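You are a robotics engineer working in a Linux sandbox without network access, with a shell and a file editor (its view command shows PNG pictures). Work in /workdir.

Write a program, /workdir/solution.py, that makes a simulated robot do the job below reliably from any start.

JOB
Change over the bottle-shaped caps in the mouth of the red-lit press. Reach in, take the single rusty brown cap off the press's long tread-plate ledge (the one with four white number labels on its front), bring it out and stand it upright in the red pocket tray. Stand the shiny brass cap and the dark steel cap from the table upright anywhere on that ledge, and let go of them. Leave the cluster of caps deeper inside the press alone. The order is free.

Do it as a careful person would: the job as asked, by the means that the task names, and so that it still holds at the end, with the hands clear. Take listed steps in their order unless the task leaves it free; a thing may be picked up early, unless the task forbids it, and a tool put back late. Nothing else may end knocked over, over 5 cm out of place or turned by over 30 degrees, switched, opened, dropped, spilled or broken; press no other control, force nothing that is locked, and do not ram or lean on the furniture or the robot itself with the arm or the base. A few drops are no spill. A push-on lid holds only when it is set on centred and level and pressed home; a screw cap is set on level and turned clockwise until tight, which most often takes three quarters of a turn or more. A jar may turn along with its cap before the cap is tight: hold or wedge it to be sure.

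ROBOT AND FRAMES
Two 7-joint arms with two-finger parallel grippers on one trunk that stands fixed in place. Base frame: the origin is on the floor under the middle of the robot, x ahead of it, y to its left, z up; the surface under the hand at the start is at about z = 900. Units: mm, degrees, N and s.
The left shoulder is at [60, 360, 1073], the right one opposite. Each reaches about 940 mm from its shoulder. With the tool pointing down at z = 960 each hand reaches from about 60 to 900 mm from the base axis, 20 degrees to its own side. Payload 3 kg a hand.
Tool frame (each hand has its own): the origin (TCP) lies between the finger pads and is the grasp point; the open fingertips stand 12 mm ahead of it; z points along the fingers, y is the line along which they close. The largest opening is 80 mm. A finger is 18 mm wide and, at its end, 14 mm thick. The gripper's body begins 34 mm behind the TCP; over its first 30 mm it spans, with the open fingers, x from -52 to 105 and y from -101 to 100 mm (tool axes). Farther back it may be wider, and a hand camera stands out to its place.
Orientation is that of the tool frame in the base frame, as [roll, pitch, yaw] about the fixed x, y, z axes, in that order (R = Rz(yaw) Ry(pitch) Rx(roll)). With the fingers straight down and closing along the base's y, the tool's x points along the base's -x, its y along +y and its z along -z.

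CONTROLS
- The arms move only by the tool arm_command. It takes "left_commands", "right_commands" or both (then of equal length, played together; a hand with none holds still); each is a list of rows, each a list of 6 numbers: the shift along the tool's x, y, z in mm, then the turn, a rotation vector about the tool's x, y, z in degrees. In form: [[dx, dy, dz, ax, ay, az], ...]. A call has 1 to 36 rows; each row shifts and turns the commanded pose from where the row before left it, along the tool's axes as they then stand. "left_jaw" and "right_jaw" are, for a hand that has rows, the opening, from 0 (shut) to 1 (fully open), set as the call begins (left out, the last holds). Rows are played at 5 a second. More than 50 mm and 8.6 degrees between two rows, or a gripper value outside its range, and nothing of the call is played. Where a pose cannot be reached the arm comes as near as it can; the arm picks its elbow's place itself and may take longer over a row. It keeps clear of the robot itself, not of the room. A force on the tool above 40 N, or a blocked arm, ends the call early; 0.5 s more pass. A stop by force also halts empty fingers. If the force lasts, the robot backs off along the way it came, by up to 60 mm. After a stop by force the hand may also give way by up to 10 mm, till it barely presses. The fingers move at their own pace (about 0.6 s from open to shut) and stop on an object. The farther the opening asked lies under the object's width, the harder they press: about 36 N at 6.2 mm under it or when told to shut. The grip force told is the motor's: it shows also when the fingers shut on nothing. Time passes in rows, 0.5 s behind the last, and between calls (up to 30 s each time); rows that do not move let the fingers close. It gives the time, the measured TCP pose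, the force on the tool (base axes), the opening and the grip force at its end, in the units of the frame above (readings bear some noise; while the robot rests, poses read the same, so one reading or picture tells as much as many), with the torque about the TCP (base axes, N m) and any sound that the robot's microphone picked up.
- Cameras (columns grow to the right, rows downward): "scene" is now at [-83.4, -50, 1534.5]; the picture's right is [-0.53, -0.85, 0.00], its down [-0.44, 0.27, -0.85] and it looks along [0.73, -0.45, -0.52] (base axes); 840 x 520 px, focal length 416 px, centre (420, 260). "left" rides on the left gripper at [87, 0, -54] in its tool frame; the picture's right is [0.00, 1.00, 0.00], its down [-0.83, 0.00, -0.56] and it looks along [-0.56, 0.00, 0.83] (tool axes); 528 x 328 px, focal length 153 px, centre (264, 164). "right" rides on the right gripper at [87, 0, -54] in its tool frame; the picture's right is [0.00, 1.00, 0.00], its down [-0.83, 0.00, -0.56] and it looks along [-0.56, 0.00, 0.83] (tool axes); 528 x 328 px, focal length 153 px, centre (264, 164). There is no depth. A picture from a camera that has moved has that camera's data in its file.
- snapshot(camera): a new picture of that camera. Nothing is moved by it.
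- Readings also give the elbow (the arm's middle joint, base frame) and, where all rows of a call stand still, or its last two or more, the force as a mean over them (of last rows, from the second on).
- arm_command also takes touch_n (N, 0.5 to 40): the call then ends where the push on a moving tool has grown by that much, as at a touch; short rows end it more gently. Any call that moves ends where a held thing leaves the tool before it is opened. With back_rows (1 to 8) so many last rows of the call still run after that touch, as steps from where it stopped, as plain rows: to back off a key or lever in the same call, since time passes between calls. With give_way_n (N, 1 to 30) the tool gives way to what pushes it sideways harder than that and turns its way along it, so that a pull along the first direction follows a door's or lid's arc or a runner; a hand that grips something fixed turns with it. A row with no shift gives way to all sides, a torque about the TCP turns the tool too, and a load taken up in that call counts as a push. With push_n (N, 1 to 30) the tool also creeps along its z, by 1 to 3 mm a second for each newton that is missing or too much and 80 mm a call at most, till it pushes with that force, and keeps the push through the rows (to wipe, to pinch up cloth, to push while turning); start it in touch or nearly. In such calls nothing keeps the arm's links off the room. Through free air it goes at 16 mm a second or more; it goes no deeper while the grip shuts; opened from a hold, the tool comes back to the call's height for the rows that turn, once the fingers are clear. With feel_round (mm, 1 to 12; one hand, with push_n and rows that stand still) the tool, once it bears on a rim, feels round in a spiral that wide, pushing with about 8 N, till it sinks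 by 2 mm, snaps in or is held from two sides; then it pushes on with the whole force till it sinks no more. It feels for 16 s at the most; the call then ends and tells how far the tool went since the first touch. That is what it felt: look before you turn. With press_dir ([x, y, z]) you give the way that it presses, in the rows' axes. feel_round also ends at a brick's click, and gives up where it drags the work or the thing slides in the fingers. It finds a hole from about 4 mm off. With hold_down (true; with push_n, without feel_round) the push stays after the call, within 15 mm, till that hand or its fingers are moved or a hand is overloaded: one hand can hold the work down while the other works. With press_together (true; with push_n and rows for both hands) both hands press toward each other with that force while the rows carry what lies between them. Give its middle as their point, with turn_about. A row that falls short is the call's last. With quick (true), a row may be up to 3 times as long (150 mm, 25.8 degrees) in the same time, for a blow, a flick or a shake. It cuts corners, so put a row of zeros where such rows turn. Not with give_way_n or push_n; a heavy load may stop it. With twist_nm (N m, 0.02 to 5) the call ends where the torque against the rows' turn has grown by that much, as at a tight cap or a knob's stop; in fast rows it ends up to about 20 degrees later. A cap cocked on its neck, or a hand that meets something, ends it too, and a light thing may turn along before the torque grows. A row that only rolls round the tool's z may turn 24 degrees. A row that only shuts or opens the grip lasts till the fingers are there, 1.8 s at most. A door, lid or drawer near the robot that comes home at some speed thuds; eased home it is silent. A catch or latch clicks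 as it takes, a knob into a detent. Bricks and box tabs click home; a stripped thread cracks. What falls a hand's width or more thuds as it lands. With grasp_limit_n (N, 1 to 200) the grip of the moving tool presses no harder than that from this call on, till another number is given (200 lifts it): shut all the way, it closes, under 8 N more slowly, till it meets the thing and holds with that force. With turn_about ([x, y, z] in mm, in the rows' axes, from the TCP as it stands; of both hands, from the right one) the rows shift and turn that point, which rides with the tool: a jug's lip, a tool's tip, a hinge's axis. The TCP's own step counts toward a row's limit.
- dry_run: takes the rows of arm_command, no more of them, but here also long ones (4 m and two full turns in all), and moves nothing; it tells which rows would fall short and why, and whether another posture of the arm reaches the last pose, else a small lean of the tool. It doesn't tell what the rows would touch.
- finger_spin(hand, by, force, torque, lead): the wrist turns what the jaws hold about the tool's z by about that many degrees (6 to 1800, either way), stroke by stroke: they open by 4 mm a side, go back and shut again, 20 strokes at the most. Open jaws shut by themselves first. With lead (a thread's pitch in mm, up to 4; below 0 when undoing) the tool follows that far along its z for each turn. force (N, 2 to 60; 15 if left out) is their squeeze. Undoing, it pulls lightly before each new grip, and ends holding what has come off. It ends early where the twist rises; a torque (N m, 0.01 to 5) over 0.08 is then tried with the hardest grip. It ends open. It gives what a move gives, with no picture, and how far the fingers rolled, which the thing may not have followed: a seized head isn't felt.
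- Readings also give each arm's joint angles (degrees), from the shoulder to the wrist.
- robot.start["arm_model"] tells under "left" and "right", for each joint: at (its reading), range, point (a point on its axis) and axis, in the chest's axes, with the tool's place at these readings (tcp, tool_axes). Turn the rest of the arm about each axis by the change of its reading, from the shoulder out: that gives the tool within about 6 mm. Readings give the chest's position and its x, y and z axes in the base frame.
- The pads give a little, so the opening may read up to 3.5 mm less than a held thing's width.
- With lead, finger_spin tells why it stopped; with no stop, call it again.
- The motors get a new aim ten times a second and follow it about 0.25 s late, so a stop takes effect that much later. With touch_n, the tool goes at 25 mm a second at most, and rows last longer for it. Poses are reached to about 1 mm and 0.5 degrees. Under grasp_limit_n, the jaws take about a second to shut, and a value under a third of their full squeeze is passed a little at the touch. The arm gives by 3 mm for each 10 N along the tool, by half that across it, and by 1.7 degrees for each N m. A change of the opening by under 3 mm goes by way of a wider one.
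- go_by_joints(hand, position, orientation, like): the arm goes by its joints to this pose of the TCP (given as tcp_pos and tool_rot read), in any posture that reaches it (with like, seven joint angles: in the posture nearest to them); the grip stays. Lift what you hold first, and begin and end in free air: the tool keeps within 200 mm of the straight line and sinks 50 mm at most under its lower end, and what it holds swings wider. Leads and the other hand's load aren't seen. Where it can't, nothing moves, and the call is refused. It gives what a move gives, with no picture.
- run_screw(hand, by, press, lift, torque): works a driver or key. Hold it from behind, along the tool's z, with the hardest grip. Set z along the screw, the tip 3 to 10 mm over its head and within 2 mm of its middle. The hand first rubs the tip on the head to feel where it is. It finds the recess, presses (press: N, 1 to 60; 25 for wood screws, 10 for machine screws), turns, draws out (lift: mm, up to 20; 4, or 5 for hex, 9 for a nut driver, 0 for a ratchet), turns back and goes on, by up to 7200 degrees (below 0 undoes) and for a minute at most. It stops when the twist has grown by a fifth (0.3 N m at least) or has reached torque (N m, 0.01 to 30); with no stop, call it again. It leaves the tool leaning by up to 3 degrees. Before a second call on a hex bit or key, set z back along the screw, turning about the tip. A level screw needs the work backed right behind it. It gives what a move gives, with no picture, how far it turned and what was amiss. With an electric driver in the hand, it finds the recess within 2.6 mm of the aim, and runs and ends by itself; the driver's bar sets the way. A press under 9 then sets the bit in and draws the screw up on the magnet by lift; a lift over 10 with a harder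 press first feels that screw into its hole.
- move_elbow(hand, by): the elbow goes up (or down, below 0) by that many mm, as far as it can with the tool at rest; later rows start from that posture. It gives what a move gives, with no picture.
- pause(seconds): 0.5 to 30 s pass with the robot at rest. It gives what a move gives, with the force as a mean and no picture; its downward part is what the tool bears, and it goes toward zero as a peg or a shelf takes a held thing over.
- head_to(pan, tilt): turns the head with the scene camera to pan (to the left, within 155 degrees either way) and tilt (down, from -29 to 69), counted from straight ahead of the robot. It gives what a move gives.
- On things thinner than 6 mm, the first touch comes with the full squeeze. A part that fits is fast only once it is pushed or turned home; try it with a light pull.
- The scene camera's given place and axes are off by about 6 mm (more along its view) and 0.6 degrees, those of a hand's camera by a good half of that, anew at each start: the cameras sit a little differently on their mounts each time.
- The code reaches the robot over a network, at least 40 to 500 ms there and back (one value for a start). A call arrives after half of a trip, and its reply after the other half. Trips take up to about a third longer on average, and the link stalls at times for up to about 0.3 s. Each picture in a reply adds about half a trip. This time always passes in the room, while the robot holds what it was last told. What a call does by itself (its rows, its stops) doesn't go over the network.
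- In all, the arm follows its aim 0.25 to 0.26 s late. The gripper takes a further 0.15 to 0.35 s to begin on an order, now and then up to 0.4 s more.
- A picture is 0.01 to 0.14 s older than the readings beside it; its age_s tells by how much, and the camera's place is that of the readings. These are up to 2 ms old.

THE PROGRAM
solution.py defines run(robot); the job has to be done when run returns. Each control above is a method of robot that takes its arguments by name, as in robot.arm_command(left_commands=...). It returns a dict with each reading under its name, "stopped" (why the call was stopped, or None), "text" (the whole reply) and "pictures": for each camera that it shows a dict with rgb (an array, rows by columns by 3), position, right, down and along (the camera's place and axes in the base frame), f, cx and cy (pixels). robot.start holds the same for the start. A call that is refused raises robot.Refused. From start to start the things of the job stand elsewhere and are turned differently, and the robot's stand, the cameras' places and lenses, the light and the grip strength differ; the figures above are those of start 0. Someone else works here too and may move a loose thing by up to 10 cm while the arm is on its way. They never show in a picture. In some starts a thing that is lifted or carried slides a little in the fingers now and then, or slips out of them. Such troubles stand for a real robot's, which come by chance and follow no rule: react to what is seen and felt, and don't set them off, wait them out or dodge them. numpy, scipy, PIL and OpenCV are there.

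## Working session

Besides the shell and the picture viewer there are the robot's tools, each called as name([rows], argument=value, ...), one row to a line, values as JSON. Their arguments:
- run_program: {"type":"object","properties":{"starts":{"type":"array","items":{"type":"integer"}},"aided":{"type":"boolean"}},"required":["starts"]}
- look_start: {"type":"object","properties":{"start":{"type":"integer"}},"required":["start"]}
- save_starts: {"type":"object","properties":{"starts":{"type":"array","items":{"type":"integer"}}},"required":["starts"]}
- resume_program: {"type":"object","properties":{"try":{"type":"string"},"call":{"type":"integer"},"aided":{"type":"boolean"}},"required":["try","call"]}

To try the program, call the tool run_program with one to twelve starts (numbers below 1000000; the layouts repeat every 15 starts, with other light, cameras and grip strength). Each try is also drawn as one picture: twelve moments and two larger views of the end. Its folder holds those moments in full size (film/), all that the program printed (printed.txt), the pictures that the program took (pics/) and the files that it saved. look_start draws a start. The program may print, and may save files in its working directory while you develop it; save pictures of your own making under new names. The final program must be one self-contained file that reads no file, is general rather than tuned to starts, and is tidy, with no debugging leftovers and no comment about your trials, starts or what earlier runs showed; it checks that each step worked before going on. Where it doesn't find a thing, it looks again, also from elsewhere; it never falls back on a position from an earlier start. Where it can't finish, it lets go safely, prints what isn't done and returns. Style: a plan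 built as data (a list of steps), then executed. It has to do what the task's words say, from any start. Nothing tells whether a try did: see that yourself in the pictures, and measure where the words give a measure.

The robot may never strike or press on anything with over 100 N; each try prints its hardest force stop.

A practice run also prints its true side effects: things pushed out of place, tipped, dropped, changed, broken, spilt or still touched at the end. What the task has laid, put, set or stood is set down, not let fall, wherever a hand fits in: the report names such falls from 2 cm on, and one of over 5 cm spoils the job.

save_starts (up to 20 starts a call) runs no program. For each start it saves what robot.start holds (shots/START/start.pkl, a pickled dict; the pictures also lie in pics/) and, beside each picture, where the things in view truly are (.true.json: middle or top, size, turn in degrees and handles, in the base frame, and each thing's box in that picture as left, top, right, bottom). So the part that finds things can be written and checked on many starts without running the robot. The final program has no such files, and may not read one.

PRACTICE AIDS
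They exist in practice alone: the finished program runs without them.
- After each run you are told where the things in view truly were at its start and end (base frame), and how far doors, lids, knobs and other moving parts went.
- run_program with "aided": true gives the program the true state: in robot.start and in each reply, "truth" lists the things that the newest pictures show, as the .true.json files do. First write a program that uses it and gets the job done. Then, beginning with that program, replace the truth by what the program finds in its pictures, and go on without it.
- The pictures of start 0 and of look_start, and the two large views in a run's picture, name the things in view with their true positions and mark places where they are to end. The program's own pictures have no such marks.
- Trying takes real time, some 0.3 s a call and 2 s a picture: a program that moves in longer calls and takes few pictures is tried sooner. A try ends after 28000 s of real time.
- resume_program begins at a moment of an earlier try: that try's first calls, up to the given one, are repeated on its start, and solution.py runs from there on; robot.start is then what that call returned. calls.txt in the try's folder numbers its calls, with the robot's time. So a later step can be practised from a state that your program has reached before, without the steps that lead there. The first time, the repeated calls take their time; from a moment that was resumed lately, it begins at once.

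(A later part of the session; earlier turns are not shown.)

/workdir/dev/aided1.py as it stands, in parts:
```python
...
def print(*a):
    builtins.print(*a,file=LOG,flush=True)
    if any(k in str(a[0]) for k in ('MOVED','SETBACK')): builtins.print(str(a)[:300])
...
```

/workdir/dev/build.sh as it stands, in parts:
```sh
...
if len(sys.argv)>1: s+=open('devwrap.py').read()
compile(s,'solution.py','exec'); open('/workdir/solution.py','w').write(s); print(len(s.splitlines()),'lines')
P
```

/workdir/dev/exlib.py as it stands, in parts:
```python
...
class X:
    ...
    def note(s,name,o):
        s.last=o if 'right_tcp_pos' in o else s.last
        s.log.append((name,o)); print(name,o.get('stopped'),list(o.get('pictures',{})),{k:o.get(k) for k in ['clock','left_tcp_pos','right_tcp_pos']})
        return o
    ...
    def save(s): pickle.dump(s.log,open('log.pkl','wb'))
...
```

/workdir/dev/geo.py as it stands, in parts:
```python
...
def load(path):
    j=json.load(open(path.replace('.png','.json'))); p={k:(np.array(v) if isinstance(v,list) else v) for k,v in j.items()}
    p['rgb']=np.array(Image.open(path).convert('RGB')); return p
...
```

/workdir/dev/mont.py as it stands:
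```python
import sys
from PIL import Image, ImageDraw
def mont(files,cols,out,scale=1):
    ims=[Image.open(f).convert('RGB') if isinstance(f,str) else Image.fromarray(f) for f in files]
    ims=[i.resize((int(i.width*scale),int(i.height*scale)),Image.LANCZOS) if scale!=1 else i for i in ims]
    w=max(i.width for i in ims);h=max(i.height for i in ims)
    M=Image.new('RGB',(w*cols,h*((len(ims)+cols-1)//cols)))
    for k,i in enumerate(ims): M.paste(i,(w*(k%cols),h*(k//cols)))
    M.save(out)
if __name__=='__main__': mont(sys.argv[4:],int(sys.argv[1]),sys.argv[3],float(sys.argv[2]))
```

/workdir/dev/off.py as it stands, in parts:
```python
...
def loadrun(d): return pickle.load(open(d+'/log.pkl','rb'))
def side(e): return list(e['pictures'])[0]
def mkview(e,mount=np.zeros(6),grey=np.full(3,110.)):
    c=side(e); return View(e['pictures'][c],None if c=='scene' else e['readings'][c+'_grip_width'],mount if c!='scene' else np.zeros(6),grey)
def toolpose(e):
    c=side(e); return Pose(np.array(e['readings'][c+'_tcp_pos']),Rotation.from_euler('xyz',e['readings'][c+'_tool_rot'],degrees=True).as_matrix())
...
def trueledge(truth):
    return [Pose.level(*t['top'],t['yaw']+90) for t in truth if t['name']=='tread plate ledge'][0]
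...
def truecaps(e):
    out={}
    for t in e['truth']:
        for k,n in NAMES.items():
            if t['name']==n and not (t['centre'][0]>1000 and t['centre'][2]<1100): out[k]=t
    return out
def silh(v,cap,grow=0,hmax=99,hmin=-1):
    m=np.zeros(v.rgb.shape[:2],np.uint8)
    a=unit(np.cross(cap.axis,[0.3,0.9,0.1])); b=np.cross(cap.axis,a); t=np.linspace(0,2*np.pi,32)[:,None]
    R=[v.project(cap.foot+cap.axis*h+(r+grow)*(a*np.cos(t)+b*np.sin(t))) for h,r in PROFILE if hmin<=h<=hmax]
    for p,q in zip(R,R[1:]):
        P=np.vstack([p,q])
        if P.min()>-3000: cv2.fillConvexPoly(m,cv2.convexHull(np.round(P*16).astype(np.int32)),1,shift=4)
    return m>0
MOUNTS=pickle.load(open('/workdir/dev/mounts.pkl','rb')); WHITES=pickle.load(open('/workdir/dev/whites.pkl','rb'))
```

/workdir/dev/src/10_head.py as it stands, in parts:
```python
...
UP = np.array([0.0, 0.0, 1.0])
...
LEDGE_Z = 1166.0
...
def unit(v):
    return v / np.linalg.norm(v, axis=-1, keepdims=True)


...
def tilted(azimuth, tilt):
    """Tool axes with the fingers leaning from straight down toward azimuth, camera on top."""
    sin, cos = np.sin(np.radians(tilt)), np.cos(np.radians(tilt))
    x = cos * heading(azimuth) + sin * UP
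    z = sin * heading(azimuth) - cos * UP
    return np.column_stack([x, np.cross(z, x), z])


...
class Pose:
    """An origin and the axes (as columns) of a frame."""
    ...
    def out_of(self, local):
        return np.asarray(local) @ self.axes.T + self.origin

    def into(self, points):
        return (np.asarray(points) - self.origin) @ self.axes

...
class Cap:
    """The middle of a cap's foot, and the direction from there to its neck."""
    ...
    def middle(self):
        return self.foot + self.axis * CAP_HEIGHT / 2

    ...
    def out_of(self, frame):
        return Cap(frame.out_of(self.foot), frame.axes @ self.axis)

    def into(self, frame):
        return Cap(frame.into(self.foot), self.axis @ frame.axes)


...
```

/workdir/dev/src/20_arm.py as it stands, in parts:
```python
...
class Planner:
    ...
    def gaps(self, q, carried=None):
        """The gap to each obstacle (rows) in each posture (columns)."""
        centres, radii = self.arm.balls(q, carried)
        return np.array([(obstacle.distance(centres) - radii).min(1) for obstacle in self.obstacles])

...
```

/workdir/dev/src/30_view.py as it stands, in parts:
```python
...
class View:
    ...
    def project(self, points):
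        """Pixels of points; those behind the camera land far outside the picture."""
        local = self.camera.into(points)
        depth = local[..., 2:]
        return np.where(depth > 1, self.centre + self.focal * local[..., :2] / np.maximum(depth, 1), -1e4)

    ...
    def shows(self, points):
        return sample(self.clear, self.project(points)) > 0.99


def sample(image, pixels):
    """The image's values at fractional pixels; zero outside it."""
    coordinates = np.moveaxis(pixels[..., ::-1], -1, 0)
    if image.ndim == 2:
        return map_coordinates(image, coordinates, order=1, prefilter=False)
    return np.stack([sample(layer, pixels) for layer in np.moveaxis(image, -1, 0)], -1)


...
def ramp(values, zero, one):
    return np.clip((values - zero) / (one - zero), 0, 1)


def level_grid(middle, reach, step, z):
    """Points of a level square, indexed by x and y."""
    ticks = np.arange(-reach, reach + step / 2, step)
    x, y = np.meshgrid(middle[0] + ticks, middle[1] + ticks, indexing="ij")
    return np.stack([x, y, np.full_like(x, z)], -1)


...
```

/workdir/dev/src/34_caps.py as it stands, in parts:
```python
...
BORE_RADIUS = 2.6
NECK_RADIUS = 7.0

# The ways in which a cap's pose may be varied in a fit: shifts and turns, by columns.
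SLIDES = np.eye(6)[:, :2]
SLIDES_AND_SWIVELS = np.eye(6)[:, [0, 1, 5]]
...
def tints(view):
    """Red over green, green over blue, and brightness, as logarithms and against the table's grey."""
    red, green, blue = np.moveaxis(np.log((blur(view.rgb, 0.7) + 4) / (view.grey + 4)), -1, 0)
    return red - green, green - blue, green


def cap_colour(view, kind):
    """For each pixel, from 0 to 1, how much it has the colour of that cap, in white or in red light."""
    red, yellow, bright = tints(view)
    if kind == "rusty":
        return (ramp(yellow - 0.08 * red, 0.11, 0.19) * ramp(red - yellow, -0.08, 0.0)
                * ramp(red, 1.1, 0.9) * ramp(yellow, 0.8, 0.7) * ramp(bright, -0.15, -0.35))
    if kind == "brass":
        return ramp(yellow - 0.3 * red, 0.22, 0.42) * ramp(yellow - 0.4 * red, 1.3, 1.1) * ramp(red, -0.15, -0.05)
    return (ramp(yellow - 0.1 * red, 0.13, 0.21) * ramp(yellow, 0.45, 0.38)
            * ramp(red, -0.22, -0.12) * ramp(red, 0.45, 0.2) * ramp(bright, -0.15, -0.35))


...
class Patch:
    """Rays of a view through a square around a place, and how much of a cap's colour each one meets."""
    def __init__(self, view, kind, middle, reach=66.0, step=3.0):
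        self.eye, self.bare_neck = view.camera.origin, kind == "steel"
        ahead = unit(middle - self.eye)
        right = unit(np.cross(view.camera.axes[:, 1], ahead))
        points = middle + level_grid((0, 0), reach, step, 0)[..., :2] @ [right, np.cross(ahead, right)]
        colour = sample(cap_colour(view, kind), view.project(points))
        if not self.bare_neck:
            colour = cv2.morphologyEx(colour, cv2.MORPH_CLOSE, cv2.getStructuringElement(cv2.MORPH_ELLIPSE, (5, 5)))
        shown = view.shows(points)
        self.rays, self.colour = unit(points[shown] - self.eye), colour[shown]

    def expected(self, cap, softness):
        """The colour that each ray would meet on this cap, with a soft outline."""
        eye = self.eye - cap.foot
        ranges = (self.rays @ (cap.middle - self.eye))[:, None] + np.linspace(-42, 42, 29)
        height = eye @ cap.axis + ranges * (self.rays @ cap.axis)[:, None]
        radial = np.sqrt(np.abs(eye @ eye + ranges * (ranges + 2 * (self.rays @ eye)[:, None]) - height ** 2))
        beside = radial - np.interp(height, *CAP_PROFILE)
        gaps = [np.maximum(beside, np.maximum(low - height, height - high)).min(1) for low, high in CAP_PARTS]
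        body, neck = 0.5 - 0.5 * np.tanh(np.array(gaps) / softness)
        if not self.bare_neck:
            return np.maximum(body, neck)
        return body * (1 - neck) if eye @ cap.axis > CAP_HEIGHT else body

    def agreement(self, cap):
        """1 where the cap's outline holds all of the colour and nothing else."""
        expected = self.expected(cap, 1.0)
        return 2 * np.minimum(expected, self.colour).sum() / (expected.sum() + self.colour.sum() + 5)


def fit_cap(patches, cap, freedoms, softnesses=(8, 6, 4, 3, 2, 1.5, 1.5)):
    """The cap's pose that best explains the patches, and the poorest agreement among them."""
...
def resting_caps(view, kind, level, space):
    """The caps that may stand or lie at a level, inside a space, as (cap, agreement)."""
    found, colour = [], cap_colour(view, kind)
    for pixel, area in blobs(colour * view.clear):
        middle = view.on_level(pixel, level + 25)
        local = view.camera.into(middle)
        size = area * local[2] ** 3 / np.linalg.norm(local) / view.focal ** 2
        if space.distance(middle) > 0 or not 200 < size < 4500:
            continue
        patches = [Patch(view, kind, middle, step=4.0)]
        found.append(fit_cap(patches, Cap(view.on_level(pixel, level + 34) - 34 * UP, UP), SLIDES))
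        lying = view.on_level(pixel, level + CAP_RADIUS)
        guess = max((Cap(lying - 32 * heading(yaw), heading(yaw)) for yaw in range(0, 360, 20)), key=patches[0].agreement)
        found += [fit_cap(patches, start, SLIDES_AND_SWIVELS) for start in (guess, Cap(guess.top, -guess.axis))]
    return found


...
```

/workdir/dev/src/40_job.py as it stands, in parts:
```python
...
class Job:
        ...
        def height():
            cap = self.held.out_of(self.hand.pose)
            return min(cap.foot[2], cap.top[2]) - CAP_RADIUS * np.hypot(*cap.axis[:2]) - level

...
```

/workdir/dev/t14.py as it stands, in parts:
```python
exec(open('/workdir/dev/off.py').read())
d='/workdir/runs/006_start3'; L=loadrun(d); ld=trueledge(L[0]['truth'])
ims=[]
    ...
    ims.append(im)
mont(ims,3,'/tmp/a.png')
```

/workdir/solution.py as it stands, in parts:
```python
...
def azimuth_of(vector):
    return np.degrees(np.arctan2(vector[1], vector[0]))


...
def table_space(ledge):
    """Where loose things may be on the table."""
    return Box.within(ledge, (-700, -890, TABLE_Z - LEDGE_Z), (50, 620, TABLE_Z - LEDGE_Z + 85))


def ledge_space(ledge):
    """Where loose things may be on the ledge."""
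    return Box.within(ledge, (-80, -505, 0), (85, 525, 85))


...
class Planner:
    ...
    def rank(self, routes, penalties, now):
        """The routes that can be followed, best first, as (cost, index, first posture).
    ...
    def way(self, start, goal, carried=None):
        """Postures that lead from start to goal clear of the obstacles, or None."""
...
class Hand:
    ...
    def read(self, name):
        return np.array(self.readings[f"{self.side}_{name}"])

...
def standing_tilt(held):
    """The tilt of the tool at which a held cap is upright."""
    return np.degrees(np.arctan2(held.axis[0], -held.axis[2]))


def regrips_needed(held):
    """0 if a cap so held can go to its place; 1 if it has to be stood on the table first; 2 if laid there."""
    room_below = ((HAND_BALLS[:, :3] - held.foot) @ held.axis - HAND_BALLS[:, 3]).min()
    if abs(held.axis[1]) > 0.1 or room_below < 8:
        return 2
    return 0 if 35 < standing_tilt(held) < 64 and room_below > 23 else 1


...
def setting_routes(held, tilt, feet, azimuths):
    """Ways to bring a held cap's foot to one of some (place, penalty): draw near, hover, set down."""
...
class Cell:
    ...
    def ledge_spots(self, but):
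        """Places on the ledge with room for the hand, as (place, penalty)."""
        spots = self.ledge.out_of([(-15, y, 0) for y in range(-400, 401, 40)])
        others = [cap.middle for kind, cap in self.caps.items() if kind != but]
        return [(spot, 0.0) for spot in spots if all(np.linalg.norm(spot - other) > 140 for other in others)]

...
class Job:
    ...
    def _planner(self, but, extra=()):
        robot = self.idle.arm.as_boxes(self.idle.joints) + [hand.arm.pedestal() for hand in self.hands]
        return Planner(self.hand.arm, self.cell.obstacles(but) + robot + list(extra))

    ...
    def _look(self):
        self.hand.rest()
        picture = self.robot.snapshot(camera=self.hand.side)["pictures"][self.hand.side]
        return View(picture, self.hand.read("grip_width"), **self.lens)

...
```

```bash
cd /workdir/dev; cat > rp.py <<'E'
exec(open('/workdir/dev/off.py').read())
class Stop(BaseException): pass
class Fake:
    class Refused(Exception): pass
    def __init__(s,start,calls,upto): s.start,s.calls,s.upto,s.n=start,calls,upto,0
    def __getattr__(s,name):
        def call(**kw):
            if s.n>=s.upto or s.n>=len(s.calls): raise Stop()
            c=s.calls[s.n]; s.n+=1
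            if c[0]!=name: print('DIVERGED at',s.n,name,c[0]); raise Stop()
            if c[2]=='refused': raise s.Refused()
            return c[2]
        return call
def loadcalls(d): return pickle.load(open('/workdir/runs/'+d+'/calls.pkl','rb'))
def replay(d,upto,own=False):
    """replays first upto calls; returns job, frames at the stop"""
    start,calls=loadcalls(d)
    r=Fake(start,calls,upto)
    fn=run
    if own:
        g={'__name__':'sol'}; import types; m=types.ModuleType('sol'); sys.modules['sol']=m
        exec(compile(open('/workdir/runs/'+d+'/solution.py').read(),'sol','exec'),m.__dict__); fn=m._run
    try: fn(r)
    except Stop as e:
        tb=e.__traceback__; fr={}
        while tb: fr[tb.tb_frame.f_code.co_name]=tb.tb_frame.f_locals; tb=tb.tb_next
        return [v for k,v in fr.items() if 'job' in v][0]['job'],fr
def snaps(d):
    """(call number, stack, entry for mkview/toolpose/truecaps)"""
    start,calls=loadcalls(d); last=start; out=[]
    for n,(name,kw,o,st) in enumerate(calls,1):
        if o=='refused': continue
        if 'right_tcp_pos' in o: last=o
        if name=='snapshot': out.append((n,st,dict(pictures=o['pictures'],readings=last,truth=o.get('truth',[]))))
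    return out
E
cat > a1.py <<'E'
exec(open('/workdir/dev/rp.py').read())
job,fr=replay('007_start11',96)
print(job.held, standing_tilt(job.held), regrips_needed(job.held), job.cell.caps, job.cell.ledge.origin)
spots=job.cell.ledge_spots('steel'); print([s[0][:2] for s in spots])
offers=setting_routes(job.held, standing_tilt(job.held), spots, range(-40, 41, 10))
pl=job._planner('steel')
g=[min(map(pl.hand_gap,o[0])) for o in offers]; print(np.array(g).reshape(len(spots),-1))
offers=[o for o,x in zip(offers,g) if x>=3]
rk=pl.rank(*zip(*offers),job.hand.joints)
tr=job._planner('steel',[table_space(job.cell.ledge), ledge_space(job.cell.ledge)])
for c,i,q in rk[:20]:
    print(round(c,1),offers[i][0][2].origin,round(azimuth_of(offers[i][0][2].axes[:,2])),np.degrees(q), tr.way(job.hand.joints,q,job.held) is not None)
print(np.degrees(job.hand.joints))
E
python a1.py
```

```text
Cap(foot=array([-32.39,   0.87,  32.24]), axis=array([ 0.71, -0.  , -0.71])) 45.00017453327965 0 {'brass': Cap(foot=array([ 891.16, -226.69, 1166.  ]), axis=array([0., 0., 1.])), 'steel': Cap(foot=array([296.49, 103.54, 900.  ]), axis=array([0., 0., 1.])), 'rusty': Cap(foot=array([ 310.48, -278.41,  900.  ]), axis=array([0., 0., 1.]))} [ 903.6    51.11 1166.  ]
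[array([889.2 , -68.96]), array([889.  , -28.96]), array([888.8 ,  11.04]), array([888.6 ,  51.04]), array([888.4 ,  91.04]), array([888.21, 131.04]), array([888.01, 171.04]), array([887.81, 211.04]), array([887.61, 251.04]), array([887.41, 291.04]), array([887.21, 331.04]), array([887.02, 371.04]), array([886.82, 411.03]), array([886.62, 451.03])]
[[ 20.79  20.77  20.77  20.77  20.84  20.77  20.77  12.73   1.5 ]
 [ 20.79  20.77  20.77  20.77  20.84  20.77  20.77  20.77  20.88]
 [ 20.79  20.77  20.77  20.77  20.84  20.77  20.77  20.77  20.88]
 [ 20.79  20.77  20.77  20.77  20.84  20.77  20.77  20.77  20.88]
 [ 20.79  20.77  20.77  20.77  20.84  20.77  20.77  20.77  20.88]
 [ 20.79  20.77  20.77  20.77  20.84  20.77  20.77  20.77  20.88]
 [ 20.79  20.77  20.77  20.77  20.84  20.77  20.77  20.77  20.88]
 [ 20.79  20.77  20.77  20.77  20.84  20.77  20.77  20.77  20.88]
 [ 20.79  20.77  20.77  20.77  20.84  20.77  20.77  20.77  20.88]
 [ 20.79  20.77  20.77  20.77  20.84  20.77  20.77  20.77  20.88]
 [ 20.79  20.77  20.77  20.77  20.84  20.77  20.77  20.77  20.88]
 [ 11.24  20.77  20.77  20.77  20.84  20.77  20.77  20.77  20.88]
 [-28.76   4.85  20.77  20.77  20.84  20.77  20.77  20.77  20.88]
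 [-68.76 -35.15 -15.09   9.3   20.84  20.77  20.77  20.77  20.88]]
[ 25.4  16.1  19.2 103.2  30.3  89.9  47.5]
```

```bash
cd /workdir/dev; cat > a2.py <<'E'
exec(open('/workdir/dev/rp.py').read())
job,fr=replay('007_start11',96)
job.cell.caps={}
pl=job._planner('steel')
ys=range(-400,121,40)
print('       ',[int(job.cell.ledge.out_of([0,y,0])[1]) for y in ys])
for dx in (-15,-30):
  for tilt in (45,50,55,60):
    g=Pose(45*UP,tilted(0,tilt)); held=Cap(np.zeros(3),UP).into(g)
    row=[]
    for y in ys:
        offers=setting_routes(held,tilt,[(job.cell.ledge.out_of([dx,y,0]),0)],range(-40,41,10))
        offers=[o for o in offers if min(map(pl.hand_gap,o[0]))>=3]
        rk=pl.rank(*zip(*offers),job.hand.joints) if offers else []
        row.append(int(rk[0][0]) if rk else -1)
    print(dx,tilt,row, round(max(min(map(pl.hand_gap,o[0])) for o in offers),1))
E
python a2.py; cat /workdir/runs/007_start11/log.txt | sed -n 30,81p | grep -v ' pause ' | cut -c1-170
```

```text
        [-348, -308, -268, -228, -188, -148, -108, -68, -28, 11, 51, 91, 131, 171]
-15 45 [13, 13, 13, 13, 13, 13, 13, -1, -1, -1, -1, -1, -1, -1] 20.1
-15 50 [21, 21, 21, 21, 21, 21, 21, 22, -1, -1, -1, -1, -1, -1] 14.6
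-15 55 [30, 29, 29, 29, 30, 30, 30, 30, 30, -1, -1, -1, -1, -1] 9.1
-15 60 [38, 38, 38, 38, 38, 38, 38, 38, 39, 43, -1, -1, -1, -1] 3.5
-30 45 [10, 10, 10, 10, 10, 10, 10, 11, -1, -1, -1, -1, -1, -1] 24.4
-30 50 [13, 13, 13, 13, 13, 14, 14, 14, 22, -1, -1, -1, -1, -1] 19.8
-30 55 [20, 20, 20, 20, 20, 21, 21, 21, 21, 30, -1, -1, -1, -1] 15.2
-30 60 [27, 27, 27, 27, 27, 28, 28, 28, 28, 31, -1, -1, -1, -1] 10.8
30 45.2 go_by_joints swing<_go<_pick<move_cap [822.8, -221.9, 1330.3] 80.3 
31 46.9 go_by_joints swing<_go<_pick<move_cap [840.4, -268.4, 1291.4] 80.3 
33 48.1 snapshot _look<_pick<move_cap   
34 51.1 arm_command glide<_pick<move_cap [913.0, -268.5, 1210.8] 80.3 
36 52.3 snapshot _look<_pick<move_cap   
37 53.8 arm_command glide<_pick<move_cap [911.8, -269.1, 1211.9] 80.3 
38 56.1 arm_command set_jaw<_pick<move_cap [911.9, -269.1, 1211.8] 36.0 
39 57.7 arm_command glide<_pick<move_cap [911.7, -269.8, 1253.0] 36.0 
40 59.8 arm_command glide<_pick<move_cap [840.7, -268.4, 1321.0] 36.0 
42 61.0 snapshot _look<_check_hold<_pick<move_cap   
43 64.2 go_by_joints swing<_go<_hover<_put_in_tray<_put<move_cap [721.4, -265.7, 1312.7] 36.0 
44 66.2 go_by_joints swing<_go<_hover<_put_in_tray<_put<move_cap [574.6, -276.6, 1304.1] 36.0 
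45 69.1 go_by_joints swing<_go<_hover<_put_in_tray<_put<move_cap [383.6, -278.6, 1062.8] 36.0 
47 70.3 snapshot _look<_check_hold<_hover<_put_in_tray<_put<move_cap   
48 73.2 arm_command glide<_hover<_put_in_tray<_put<move_cap [313.8, -278.4, 993.3] 36.0 
50 74.3 snapshot _look<_check_hold<_put_in_tray<_put<move_cap   
51 76.3 arm_command glide<_put_in_tray<_put<move_cap [312.9, -279.3, 993.9] 36.0 
52 81.5 arm_command creep<_touch_down<_put_in_tray<_put<move_cap [313.6, -279.5, 951.8] 36.0 stopped in row 23 (right hand): the force on the tool changed by as much as w
54 82.7 snapshot _look<_put_in_tray<_put<move_cap   
55 85.6 arm_command set_jaw<_release<_put_in_tray<_put<move_cap [313.6, -279.5, 951.8] 79.6 
56 87.9 arm_command glide<_release<_put_in_tray<_put<move_cap [382.5, -280.7, 1032.6] 79.6 
58 89.1 snapshot _look<_release<_put_in_tray<_put<move_cap   
59 93.0 go_by_joints swing<_go<_pick<move_cap [344.7, -49.3, 1026.1] 79.6 
61 94.1 snapshot _look<_pick<move_cap   
62 98.0 arm_command glide<_pick<move_cap [275.9, -71.1, 944.4] 79.6 
64 99.1 snapshot _look<_pick<move_cap   
65 100.7 arm_command glide<_pick<move_cap [276.9, -71.1, 944.3] 79.6 
66 102.9 arm_command set_jaw<_pick<move_cap [276.9, -70.7, 945.1] 35.9 
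67 104.6 arm_command glide<_pick<move_cap [277.8, -71.6, 986.9] 35.9 
68 106.7 arm_command glide<_pick<move_cap [343.8, -46.9, 1056.3] 35.9 
70 107.8 snapshot _look<_check_hold<_pick<move_cap   
71 112.3 go_by_joints swing<_go<_hover<_put_on_level<_put_on_ledge<_put [544.6, -78.9, 1210.5] 35.9 
72 114.4 go_by_joints swing<_go<_hover<_put_on_level<_put_on_ledge<_put [702.7, -140.2, 1258.8] 35.9 
73 116.5 go_by_joints swing<_go<_hover<_put_on_level<_put_on_ledge<_put [821.2, -240.4, 1321.9] 35.9 
75 117.7 snapshot _look<_check_hold<_hover<_put_on_level<_put_on_ledge<_put<move_cap   
76 120.1 arm_command glide<_hover<_put_on_level<_put_on_ledge<_put<move_cap [890.4, -227.4, 1253.3] 35.9 
77 125.6 arm_command creep<_touch_down<_put_on_level<_put_on_ledge<_put<move_cap [890.5, -227.1, 1211.4] 35.9 stopped in row 24 (right hand): the force on the tool change
78 127.8 arm_command set_jaw<_release<_put_on_level<_put_on_ledge<_put<move_cap [890.5, -227.0, 1211.4] 79.4 
79 130.1 arm_command glide<_release<_put_on_level<_put_on_ledge<_put<move_cap [821.3, -239.7, 1291.2] 79.4 
81 131.3 snapshot _look<_release<_put_on_level<_put_on_ledge<_put<move_cap   
```

View /workdir/runs/007_start11/film.png

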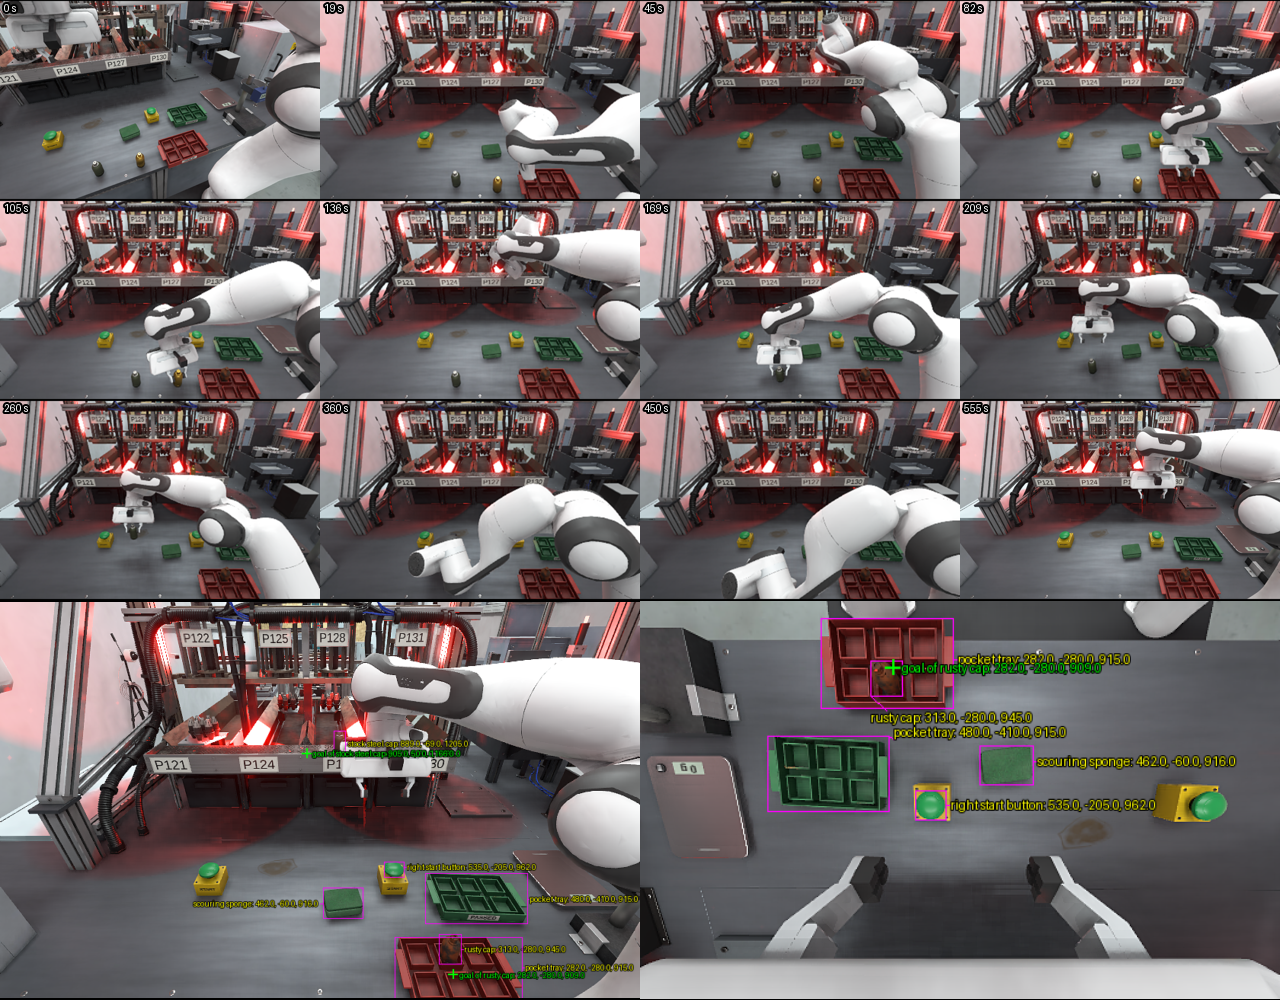

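```bash
cd /workdir/dev; cat mont.py; cat > a3.py <<'E'
exec(open('/workdir/dev/rp.py').read())
def crop(v,c,kind,size=60,zoom=3):
    px=v.project(c.middle); loc=v.camera.into(c.middle); r=int(max(12,size*v.focal/loc[2]))
    M=np.array([[1,0,-px[0]+r],[0,1,-px[1]+r]],float)
    ims=[v.rgb,np.repeat((cap_colour(v,kind)*v.clear*255)[...,None],3,-1)]
    out=[cv2.resize(cv2.warpAffine(np.float32(i),M,(2*r,2*r)),(140,140),interpolation=cv2.INTER_CUBIC) for i in ims]
    m=cv2.resize(cv2.warpAffine(np.float32(silh(v,c)),M,(2*r,2*r)),(140,140))>0.5
    cs,_=cv2.findContours(np.uint8(m),cv2.RETR_LIST,cv2.CHAIN_APPROX_NONE); o=np.clip(out[1],0,255).astype(np.uint8).copy(); cv2.drawContours(o,cs,-1,(255,0,0),1)
    return np.vstack([np.clip(out[0]*1.5,0,255).astype(np.uint8),o])
tiles=[]
for d,ns in (('007_start11',(87,172,176,180,191,195,203,221,339,342)),('007_start3',None)):
    job,_=replay(d,31); S=snaps(d)
    for n,st,e in S:
        if ns and n not in ns: continue
        if not ns and n<100: continue
        t=truecaps(e).get('steel')
        if t is None: continue
        c=Cap(np.array(t['centre'])-39*UP,UP); v=mkview(e,**job.lens)
        if np.linalg.norm(c.middle-v.camera.origin)>450 or not v.shows([c.middle])[0]: continue
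        im=crop(v,c,'steel'); a=Patch(v,'steel',c.middle).agreement(c)
        cv2.putText(im,f'{n} {a:.2f}',(2,12),0,0.45,(0,255,255),1); tiles.append(im)
while len(tiles)%9: tiles.append(np.zeros_like(tiles[0]))
Image.fromarray(np.vstack([np.hstack(tiles[i:i+9]) for i in range(0,len(tiles),9)])).save('/tmp/a.png')
E
python a3.py
```

```text
import sys
from PIL import Image, ImageDraw
def mont(files,cols,out,scale=1):
    ims=[Image.open(f).convert('RGB') if isinstance(f,str) else Image.fromarray(f) for f in files]
    ims=[i.resize((int(i.width*scale),int(i.height*scale)),Image.LANCZOS) if scale!=1 else i for i in ims]
    w=max(i.width for i in ims);h=max(i.height for i in ims)
    M=Image.new('RGB',(w*cols,h*((len(ims)+cols-1)//cols)))
    for k,i in enumerate(ims): M.paste(i,(w*(k%cols),h*(k//cols)))
    M.save(out)
if __name__=='__main__': mont(sys.argv[4:],int(sys.argv[1]),sys.argv[3],float(sys.argv[2]))
```

View /tmp/a.png

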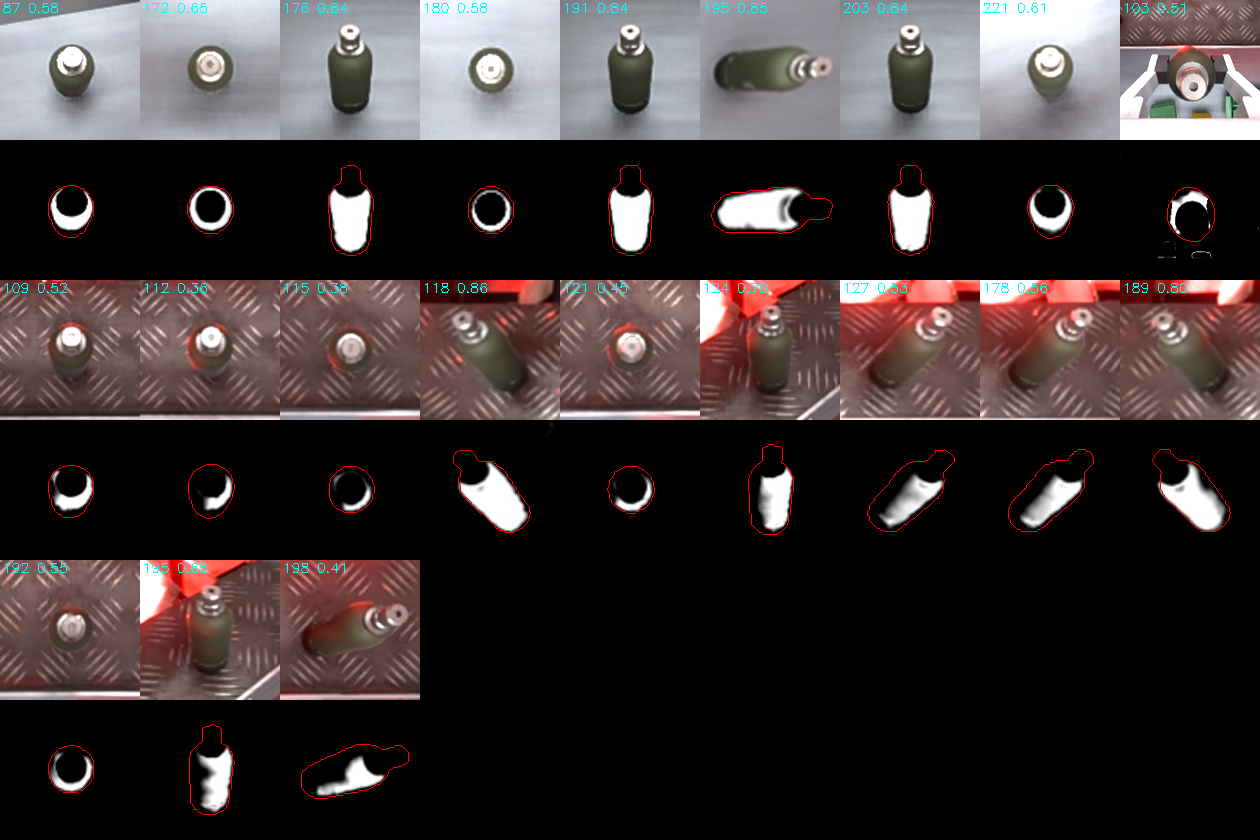

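```bash
cd /workdir/dev; cat t8.py | head -60; python - <<'E'
exec(open('/workdir/dev/rp.py').read())
L=loadrun('/workdir/runs/006_start3')
print([e['tag'] for e in L]); print(MOUNTS.keys(), list(WHITES.items())[:3])
E
```

```text
exec(open('/workdir/dev/off.py').read())
from collections import defaultdict
if len(sys.argv)>1: exec(sys.argv[1])
R=defaultdict(list); F=[]
t0=time.time()
for d in MOUNTS:
    if d not in WHITES: continue
    L=loadrun(d); ld=trueledge(L[0]['truth'])
    for i,e in enumerate(L):
        tag=e['tag'].split()
        if side(e)=='scene' or tag[0] not in('tray','ledge','hover','after','fail') : continue
        if tag[0]=='tray' and L[i-1]['tag']=='tray': continue
        v=mkview(e,MOUNTS[d],WHITES[d]); T=truecaps(e)
        for k in ([tag[1]] if len(tag)>1 else ['rusty'] if tag[0]=='ledge' else NAMES):
            C=resting_caps(v,k,900,Box.within(ld,(-700,-700,-300),(-80,600,-100)))
            if v.camera.origin[2]>1220: C+=resting_caps(v,k,1166,Box.within(ld,(-80,-500,-50),(90,520,80)))
            c=np.array(T[k]['centre']) if k in T else np.full(3,1e4)
            good=[(s,cap) for cap,s in C if np.linalg.norm(cap.middle-c)<60]; bad=[(s,cap) for cap,s in C if np.linalg.norm(cap.middle-c)>=60]
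            bad=[b for b in bad if np.abs(np.abs(ld.into(b[1].middle)+[370,0,0])[:2]-[0,255]).max()>45]
            if bad: s,cap=max(bad,key=lambda x:x[0]); F.append((round(s,2),k,d[-7:],i,ld.into(cap.middle).round().tolist(),cap.upright))
            if k in T and v.shows([c*1.])[0]:
                up=[g for g in good if g[1].upright]; ly=[g for g in good if not g[1].upright]
                if not up: print('miss',d[-7:],i,e['tag'],k); continue
                s,cap=max(up,key=lambda x:x[0]); s2,c2=max(ly,key=lambda x:x[0])
                if T[k]['tilt']>10: print('lying',d[-7:],i,k,T[k],s,s2,c2.middle,c2.axis)
                else: R[(tag[0],k)].append((s,s2,*(cap.middle-c)[:2]))
for k,r in R.items():
    r=np.array(r); print(k,len(r),'up min/med',r[:,0].min().round(2),np.median(r[:,0]).round(2),'lying max',r[:,1].max().round(2),'margin min',(r[:,0]-r[:,1]).min().round(2),'err mean',r[:,2:].mean(0),'max',np.abs(r[:,2:]).max(0))
for f in sorted(F,reverse=True)[:6]: print(f)
print(time.time()-t0)
['start', 'head', 'tray', 'tray', 'tray', 'tray', 'ledge', 'ledge', 'hover rusty', 'around rusty', 'lifted rusty', 'before rusty', 'above rusty', 'down rusty', 'open rusty', 'after rusty', 'hover brass', 'around brass', 'lifted brass', 'before brass', 'above brass', 'down brass', 'open brass', 'after brass', 'hover steel', 'around steel', 'lifted steel', 'before steel', 'above steel', 'down steel', 'open steel', 'after steel']
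dict_keys(['/workdir/runs/005_start0', '/workdir/runs/005_start6', '/workdir/runs/006_start1', '/workdir/runs/006_start10', '/workdir/runs/006_start11', '/workdir/runs/006_start13', '/workdir/runs/006_start2', '/workdir/runs/006_start3', '/workdir/runs/006_start4', '/workdir/runs/006_start5', '/workdir/runs/006_start6', '/workdir/runs/006_start7', '/workdir/runs/006_start8', '/workdir/runs/006_start9']) [('/workdir/runs/005_start0', array([120.83, 124.25, 130.4 ], dtype=float32)), ('/workdir/runs/006_start1', array([113.32, 115.6 , 121.25], dtype=float32)), ('/workdir/runs/006_start10', array([111.7 , 112.75, 109.68], dtype=float32))]
```

```bash
cd /workdir/dev; cat > a4.py <<'E'
exec(open('/workdir/dev/rp.py').read())
def scatter(sets,xr,yr,size=420):
    im=np.zeros((size,size,3),np.float32)
    for ch,P in sets:
        H,_,_=np.histogram2d(P[:,1],P[:,0],size//3,[yr,xr]); H=np.log1p(H/H.sum()*3e4); H=cv2.resize(H[::-1],(size,size),interpolation=0)
        im[...,ch]+=H/4*255
    im=np.clip(im,0,255).astype(np.uint8)
    for x in np.arange(np.ceil(xr[0]*5)/5,xr[1],0.2):
        u=int((x-xr[0])/(xr[1]-xr[0])*size); cv2.line(im,(u,0),(u,size),(60,60,60)); cv2.putText(im,f'{x:.1f}',(u,size-3),0,0.35,(255,255,255))
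    for y in np.arange(np.ceil(yr[0]*10)/10,yr[1],0.1):
        u=size-int((y-yr[0])/(yr[1]-yr[0])*size); cv2.line(im,(0,u),(size,u),(60,60,60)); cv2.putText(im,f'{y:.1f}',(2,u),0,0.35,(255,255,255))
    return im
FG={k:[] for k in NAMES};BG=[]
def add(e,v,k):
    t=truecaps(e).get(k)
    if t is None or t['centre'][2]<1190 or t['tilt']>3: return
    c=Cap(np.array(t['centre'])-39*UP,UP)
    if np.linalg.norm(c.middle-v.camera.origin)>450 or not v.shows([c.middle])[0]: return
    T=np.stack(tints(v),-1); m=silh(v,c,-2,hmax=55,hmin=5)&~silh(v,c,4,hmin=58)&(v.clear>0)
    P=T[m]
    if len(P): FG[k].append(P[np.random.choice(len(P),300)])
    if k=='steel':
        g=level_grid(c.foot,55,2,1166).reshape(-1,3); px=v.project(g); ok=v.shows(g)&(sample(np.float32(silh(v,c,4)),px)<0.01)
        if ok.sum(): BG.append(sample(T,px[ok])[np.random.choice(ok.sum(),600)])
for d in WHITES:
    for e in loadrun(d):
        if e['tag'].split()[0] in('after','hover','ledge'):
            v=mkview(e,MOUNTS[d],WHITES[d])
            for k in NAMES: add(e,v,k)
for d in ('007_start11','007_start3'):
    job,_=replay(d,31)
    for n,st,e in snaps(d)[8:]:
        for k in NAMES: add(e,mkview(e,**job.lens),k)
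FG={k:np.vstack(v) for k,v in FG.items()}; BG=np.vstack(BG)
A=[scatter([(1,FG[k][:,[0,1]]),(2,BG[:,[0,1]]),(0,BG[:,[0,1]])],(-0.3,1.5),(-0.1,0.8)) for k in NAMES]
B=[scatter([(1,FG[k][:,[2,1]]),(2,BG[:,[2,1]]),(0,BG[:,[2,1]])],(-1.8,0.6),(-0.1,0.8)) for k in NAMES]
Image.fromarray(np.vstack([np.hstack(A),np.hstack(B)])).save('/tmp/a.png')
E
python a4.py
```

```text
(no output)
```

View /tmp/a.png

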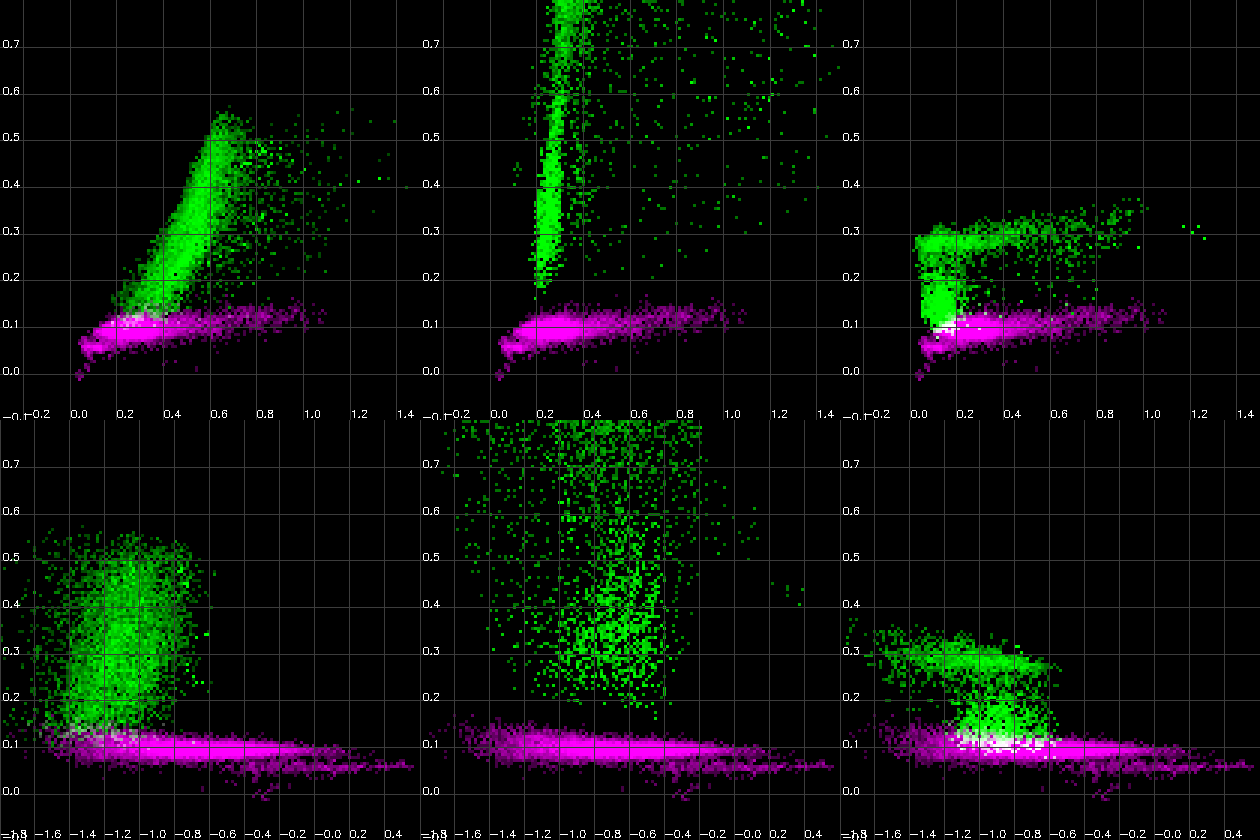

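```bash
cd /workdir/dev; python - <<'E'
import re
p='src/34_caps.py'; s=open(p).read()
s=s.replace('''def cap_colour(view, kind):
    """For each pixel, from 0 to 1, how much it has the colour of that cap, in white or in red light."""
    red, yellow, bright = tints(view)
''','''def cap_colour(view, kind, height):
    """For each pixel, from 0 to 1, how much it has that cap's colour in the light at a height."""
    red, yellow, bright = tints(view)
''')
s=s.replace('''    return (ramp(yellow - 0.1 * red, 0.13, 0.21) * ramp(yellow, 0.45, 0.38)
            * ramp(red, -0.22, -0.12) * ramp(red, 0.45, 0.2) * ramp(bright, -0.15, -0.35))
''','''    reddest = 1.3 if height > LEDGE_Z - 50 else 0.4
    return (ramp(yellow - 0.1 * red, Y0, Y1) * ramp(yellow, 0.45, 0.38)
            * ramp(red, -0.22, -0.12) * ramp(red, reddest, reddest - 0.2) * ramp(bright, -0.15, -0.35))
''')
s=s.replace("cap_colour(view, kind), view.project(points))","cap_colour(view, kind, middle[2]), view.project(points))")
s=s.replace("found, colour = [], cap_colour(view, kind)","found, colour = [], cap_colour(view, kind, level)")
s=s.replace('''        body, neck = 0.5 - 0.5 * np.tanh(np.array(gaps) / softness)
        if not self.bare_neck:
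            return np.maximum(body, neck)
''','''        body, neck = 0.5 - 0.5 * np.tanh(np.array([gaps[0], gaps[1] - GLARE * self.bare_neck]) / softness)
        if not self.bare_neck:
            return np.maximum(body, neck)
''')
s=s.replace("NECK_RADIUS = 7.0\n","NECK_RADIUS = 7.0\nGLARE = 2.0\nY0, Y1 = 0.13, 0.21\n")
open(p,'w').write(s)
E
cat > a5.py <<'E'
exec(open('/workdir/dev/rp.py').read())
from collections import defaultdict
D=[]
def add(e,v,ld):
    t=truecaps(e).get('steel')
    c=None if t is None or t['tilt']>3 else Cap(np.array(t['centre'])-39*UP,UP)
    if c and (np.linalg.norm(c.middle-v.camera.origin)>450 or not v.shows([c.middle])[0] or np.linalg.norm(toolpose(e).origin-c.middle)<40): return
    if c: D.append((v,c,ld,truecaps(e)))
for d in WHITES:
    L=loadrun(d)
    for e in L:
        if e['tag'] in('after steel','hover steel','hover brass'): add(e,mkview(e,MOUNTS[d],WHITES[d]),trueledge(L[0]['truth']))
for d in ('007_start11','007_start3'):
    job,_=replay(d,29)
    for n,st,e in snaps(d)[8::2]: add(e,mkview(e,**job.lens),job.cell.ledge)
print(len(D))
for Y0,Y1,GLARE in ((0.13,0.21,0),(0.13,0.21,2.5),(0.09,0.17,1),(0.09,0.17,2),(0.09,0.17,3),(0.08,0.14,1),(0.08,0.14,2)):
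    R=defaultdict(list)
    for v,c,ld,T in D:
        f,a=fit_cap([Patch(v,'steel',c.middle,step=4.)],c,SLIDES)
        R[('ledge' if c.foot[2]>1000 else 'table','steep' if unit(v.camera.origin-c.middle)[2]>0.88 else 'side')].append((a,np.linalg.norm(f.foot-c.foot)))
    print(Y0,Y1,GLARE,{k:(len(r),np.min(r,0)[0].round(2),np.median(r,0).round(2).tolist(),np.max(r,0)[1].round(1)) for k,r in R.items()})
E
python a5.py | sed 's/np.float64//g'
```

```text
53
0.13 0.21 0 {('table', 'steep'): (25, (0.64), [0.7, 5.05], (6.3)), ('ledge', 'steep'): (13, (0.58), [0.71, 5.21], (6.3)), ('table', 'side'): (11, (0.82), [0.85, 3.98], (7.4)), ('ledge', 'side'): (4, (0.85), [0.85, 1.79], (2.8))}
0.13 0.21 2.5 {('table', 'steep'): (25, (0.15), [0.65, 7.99], (9.1)), ('ledge', 'steep'): (13, (0.2), [0.64, 8.12], (9.1)), ('table', 'side'): (11, (0.76), [0.78, 8.24], (10.0)), ('ledge', 'side'): (4, (0.78), [0.78, 6.73], (7.5))}
0.09 0.17 1 {('table', 'steep'): (25, (0.52), [0.7, 4.9], (6.9)), ('ledge', 'steep'): (13, (0.55), [0.62, 5.45], (6.7)), ('table', 'side'): (11, (0.81), [0.82, 4.57], (8.5)), ('ledge', 'side'): (4, (0.75), [0.81, 2.15], (2.6))}
0.09 0.17 2 {('table', 'steep'): (25, (0.27), [0.64, 7.18], (7.9)), ('ledge', 'steep'): (13, (0.33), [0.53, 7.22], (8.0)), ('table', 'side'): (11, (0.77), [0.78, 6.1], (8.5)), ('ledge', 'side'): (4, (0.71), [0.76, 3.81], (7.4))}
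0.09 0.17 3 {('table', 'steep'): (25, (0.13), [0.54, 8.38], (9.1)), ('ledge', 'steep'): (13, (0.1), [0.45, 8.54], (8.9)), ('table', 'side'): (11, (0.74), [0.76, 7.82], (10.4)), ('ledge', 'side'): (4, (0.68), [0.73, 6.47], (7.2))}
0.08 0.14 1 {('table', 'steep'): (25, (0.55), [0.69, 4.16], (6.6)), ('ledge', 'steep'): (13, (0.41), [0.54, 4.14], (5.0)), ('table', 'side'): (11, (0.77), [0.82, 4.79], (8.7)), ('ledge', 'side'): (4, (0.68), [0.75, 1.94], (2.4))}
0.08 0.14 2 {('table', 'steep'): (25, (0.29), [0.61, 5.6], (7.7)), ('ledge', 'steep'): (13, (0.3), [0.45, 6.52], (7.5)), ('table', 'side'): (11, (0.74), [0.78, 5.84], (8.7)), ('ledge', 'side'): (4, (0.64), [0.71, 3.02], (3.6))}
```

```bash
cd /workdir/dev; cat >> a5.py <<'E'
E
python - <<'E'
src=open('/workdir/dev/a5.py').read().split("for Y0,Y1,GLARE in")[0]
exec(src)
Y0,Y1,GLARE=0.11,0.19,0
tiles=[]
for v,c,ld,T in D[::5]:
    ahead=unit(c.middle-v.camera.origin); right=unit(np.cross(v.camera.axes[:,1],ahead))
    pts=c.middle+level_grid((0,0),45,0.75,0)[...,:2]@[np.cross(ahead,right),right]
    p=Patch(v,'steel',c.middle); p.rays=unit(pts.reshape(-1,3)-p.eye)
    ex=p.expected(c,1.0).reshape(pts.shape[:2]); col=sample(cap_colour(v,'steel',c.middle[2]),v.project(pts))
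    tiles.append(np.vstack([np.clip(sample(v.rgb,v.project(pts))*1.5,0,255),np.stack([ex,col,col],-1)*255]).astype(np.uint8))
Image.fromarray(np.hstack(tiles)).save('/tmp/a.png')
E
```

```text
53
```

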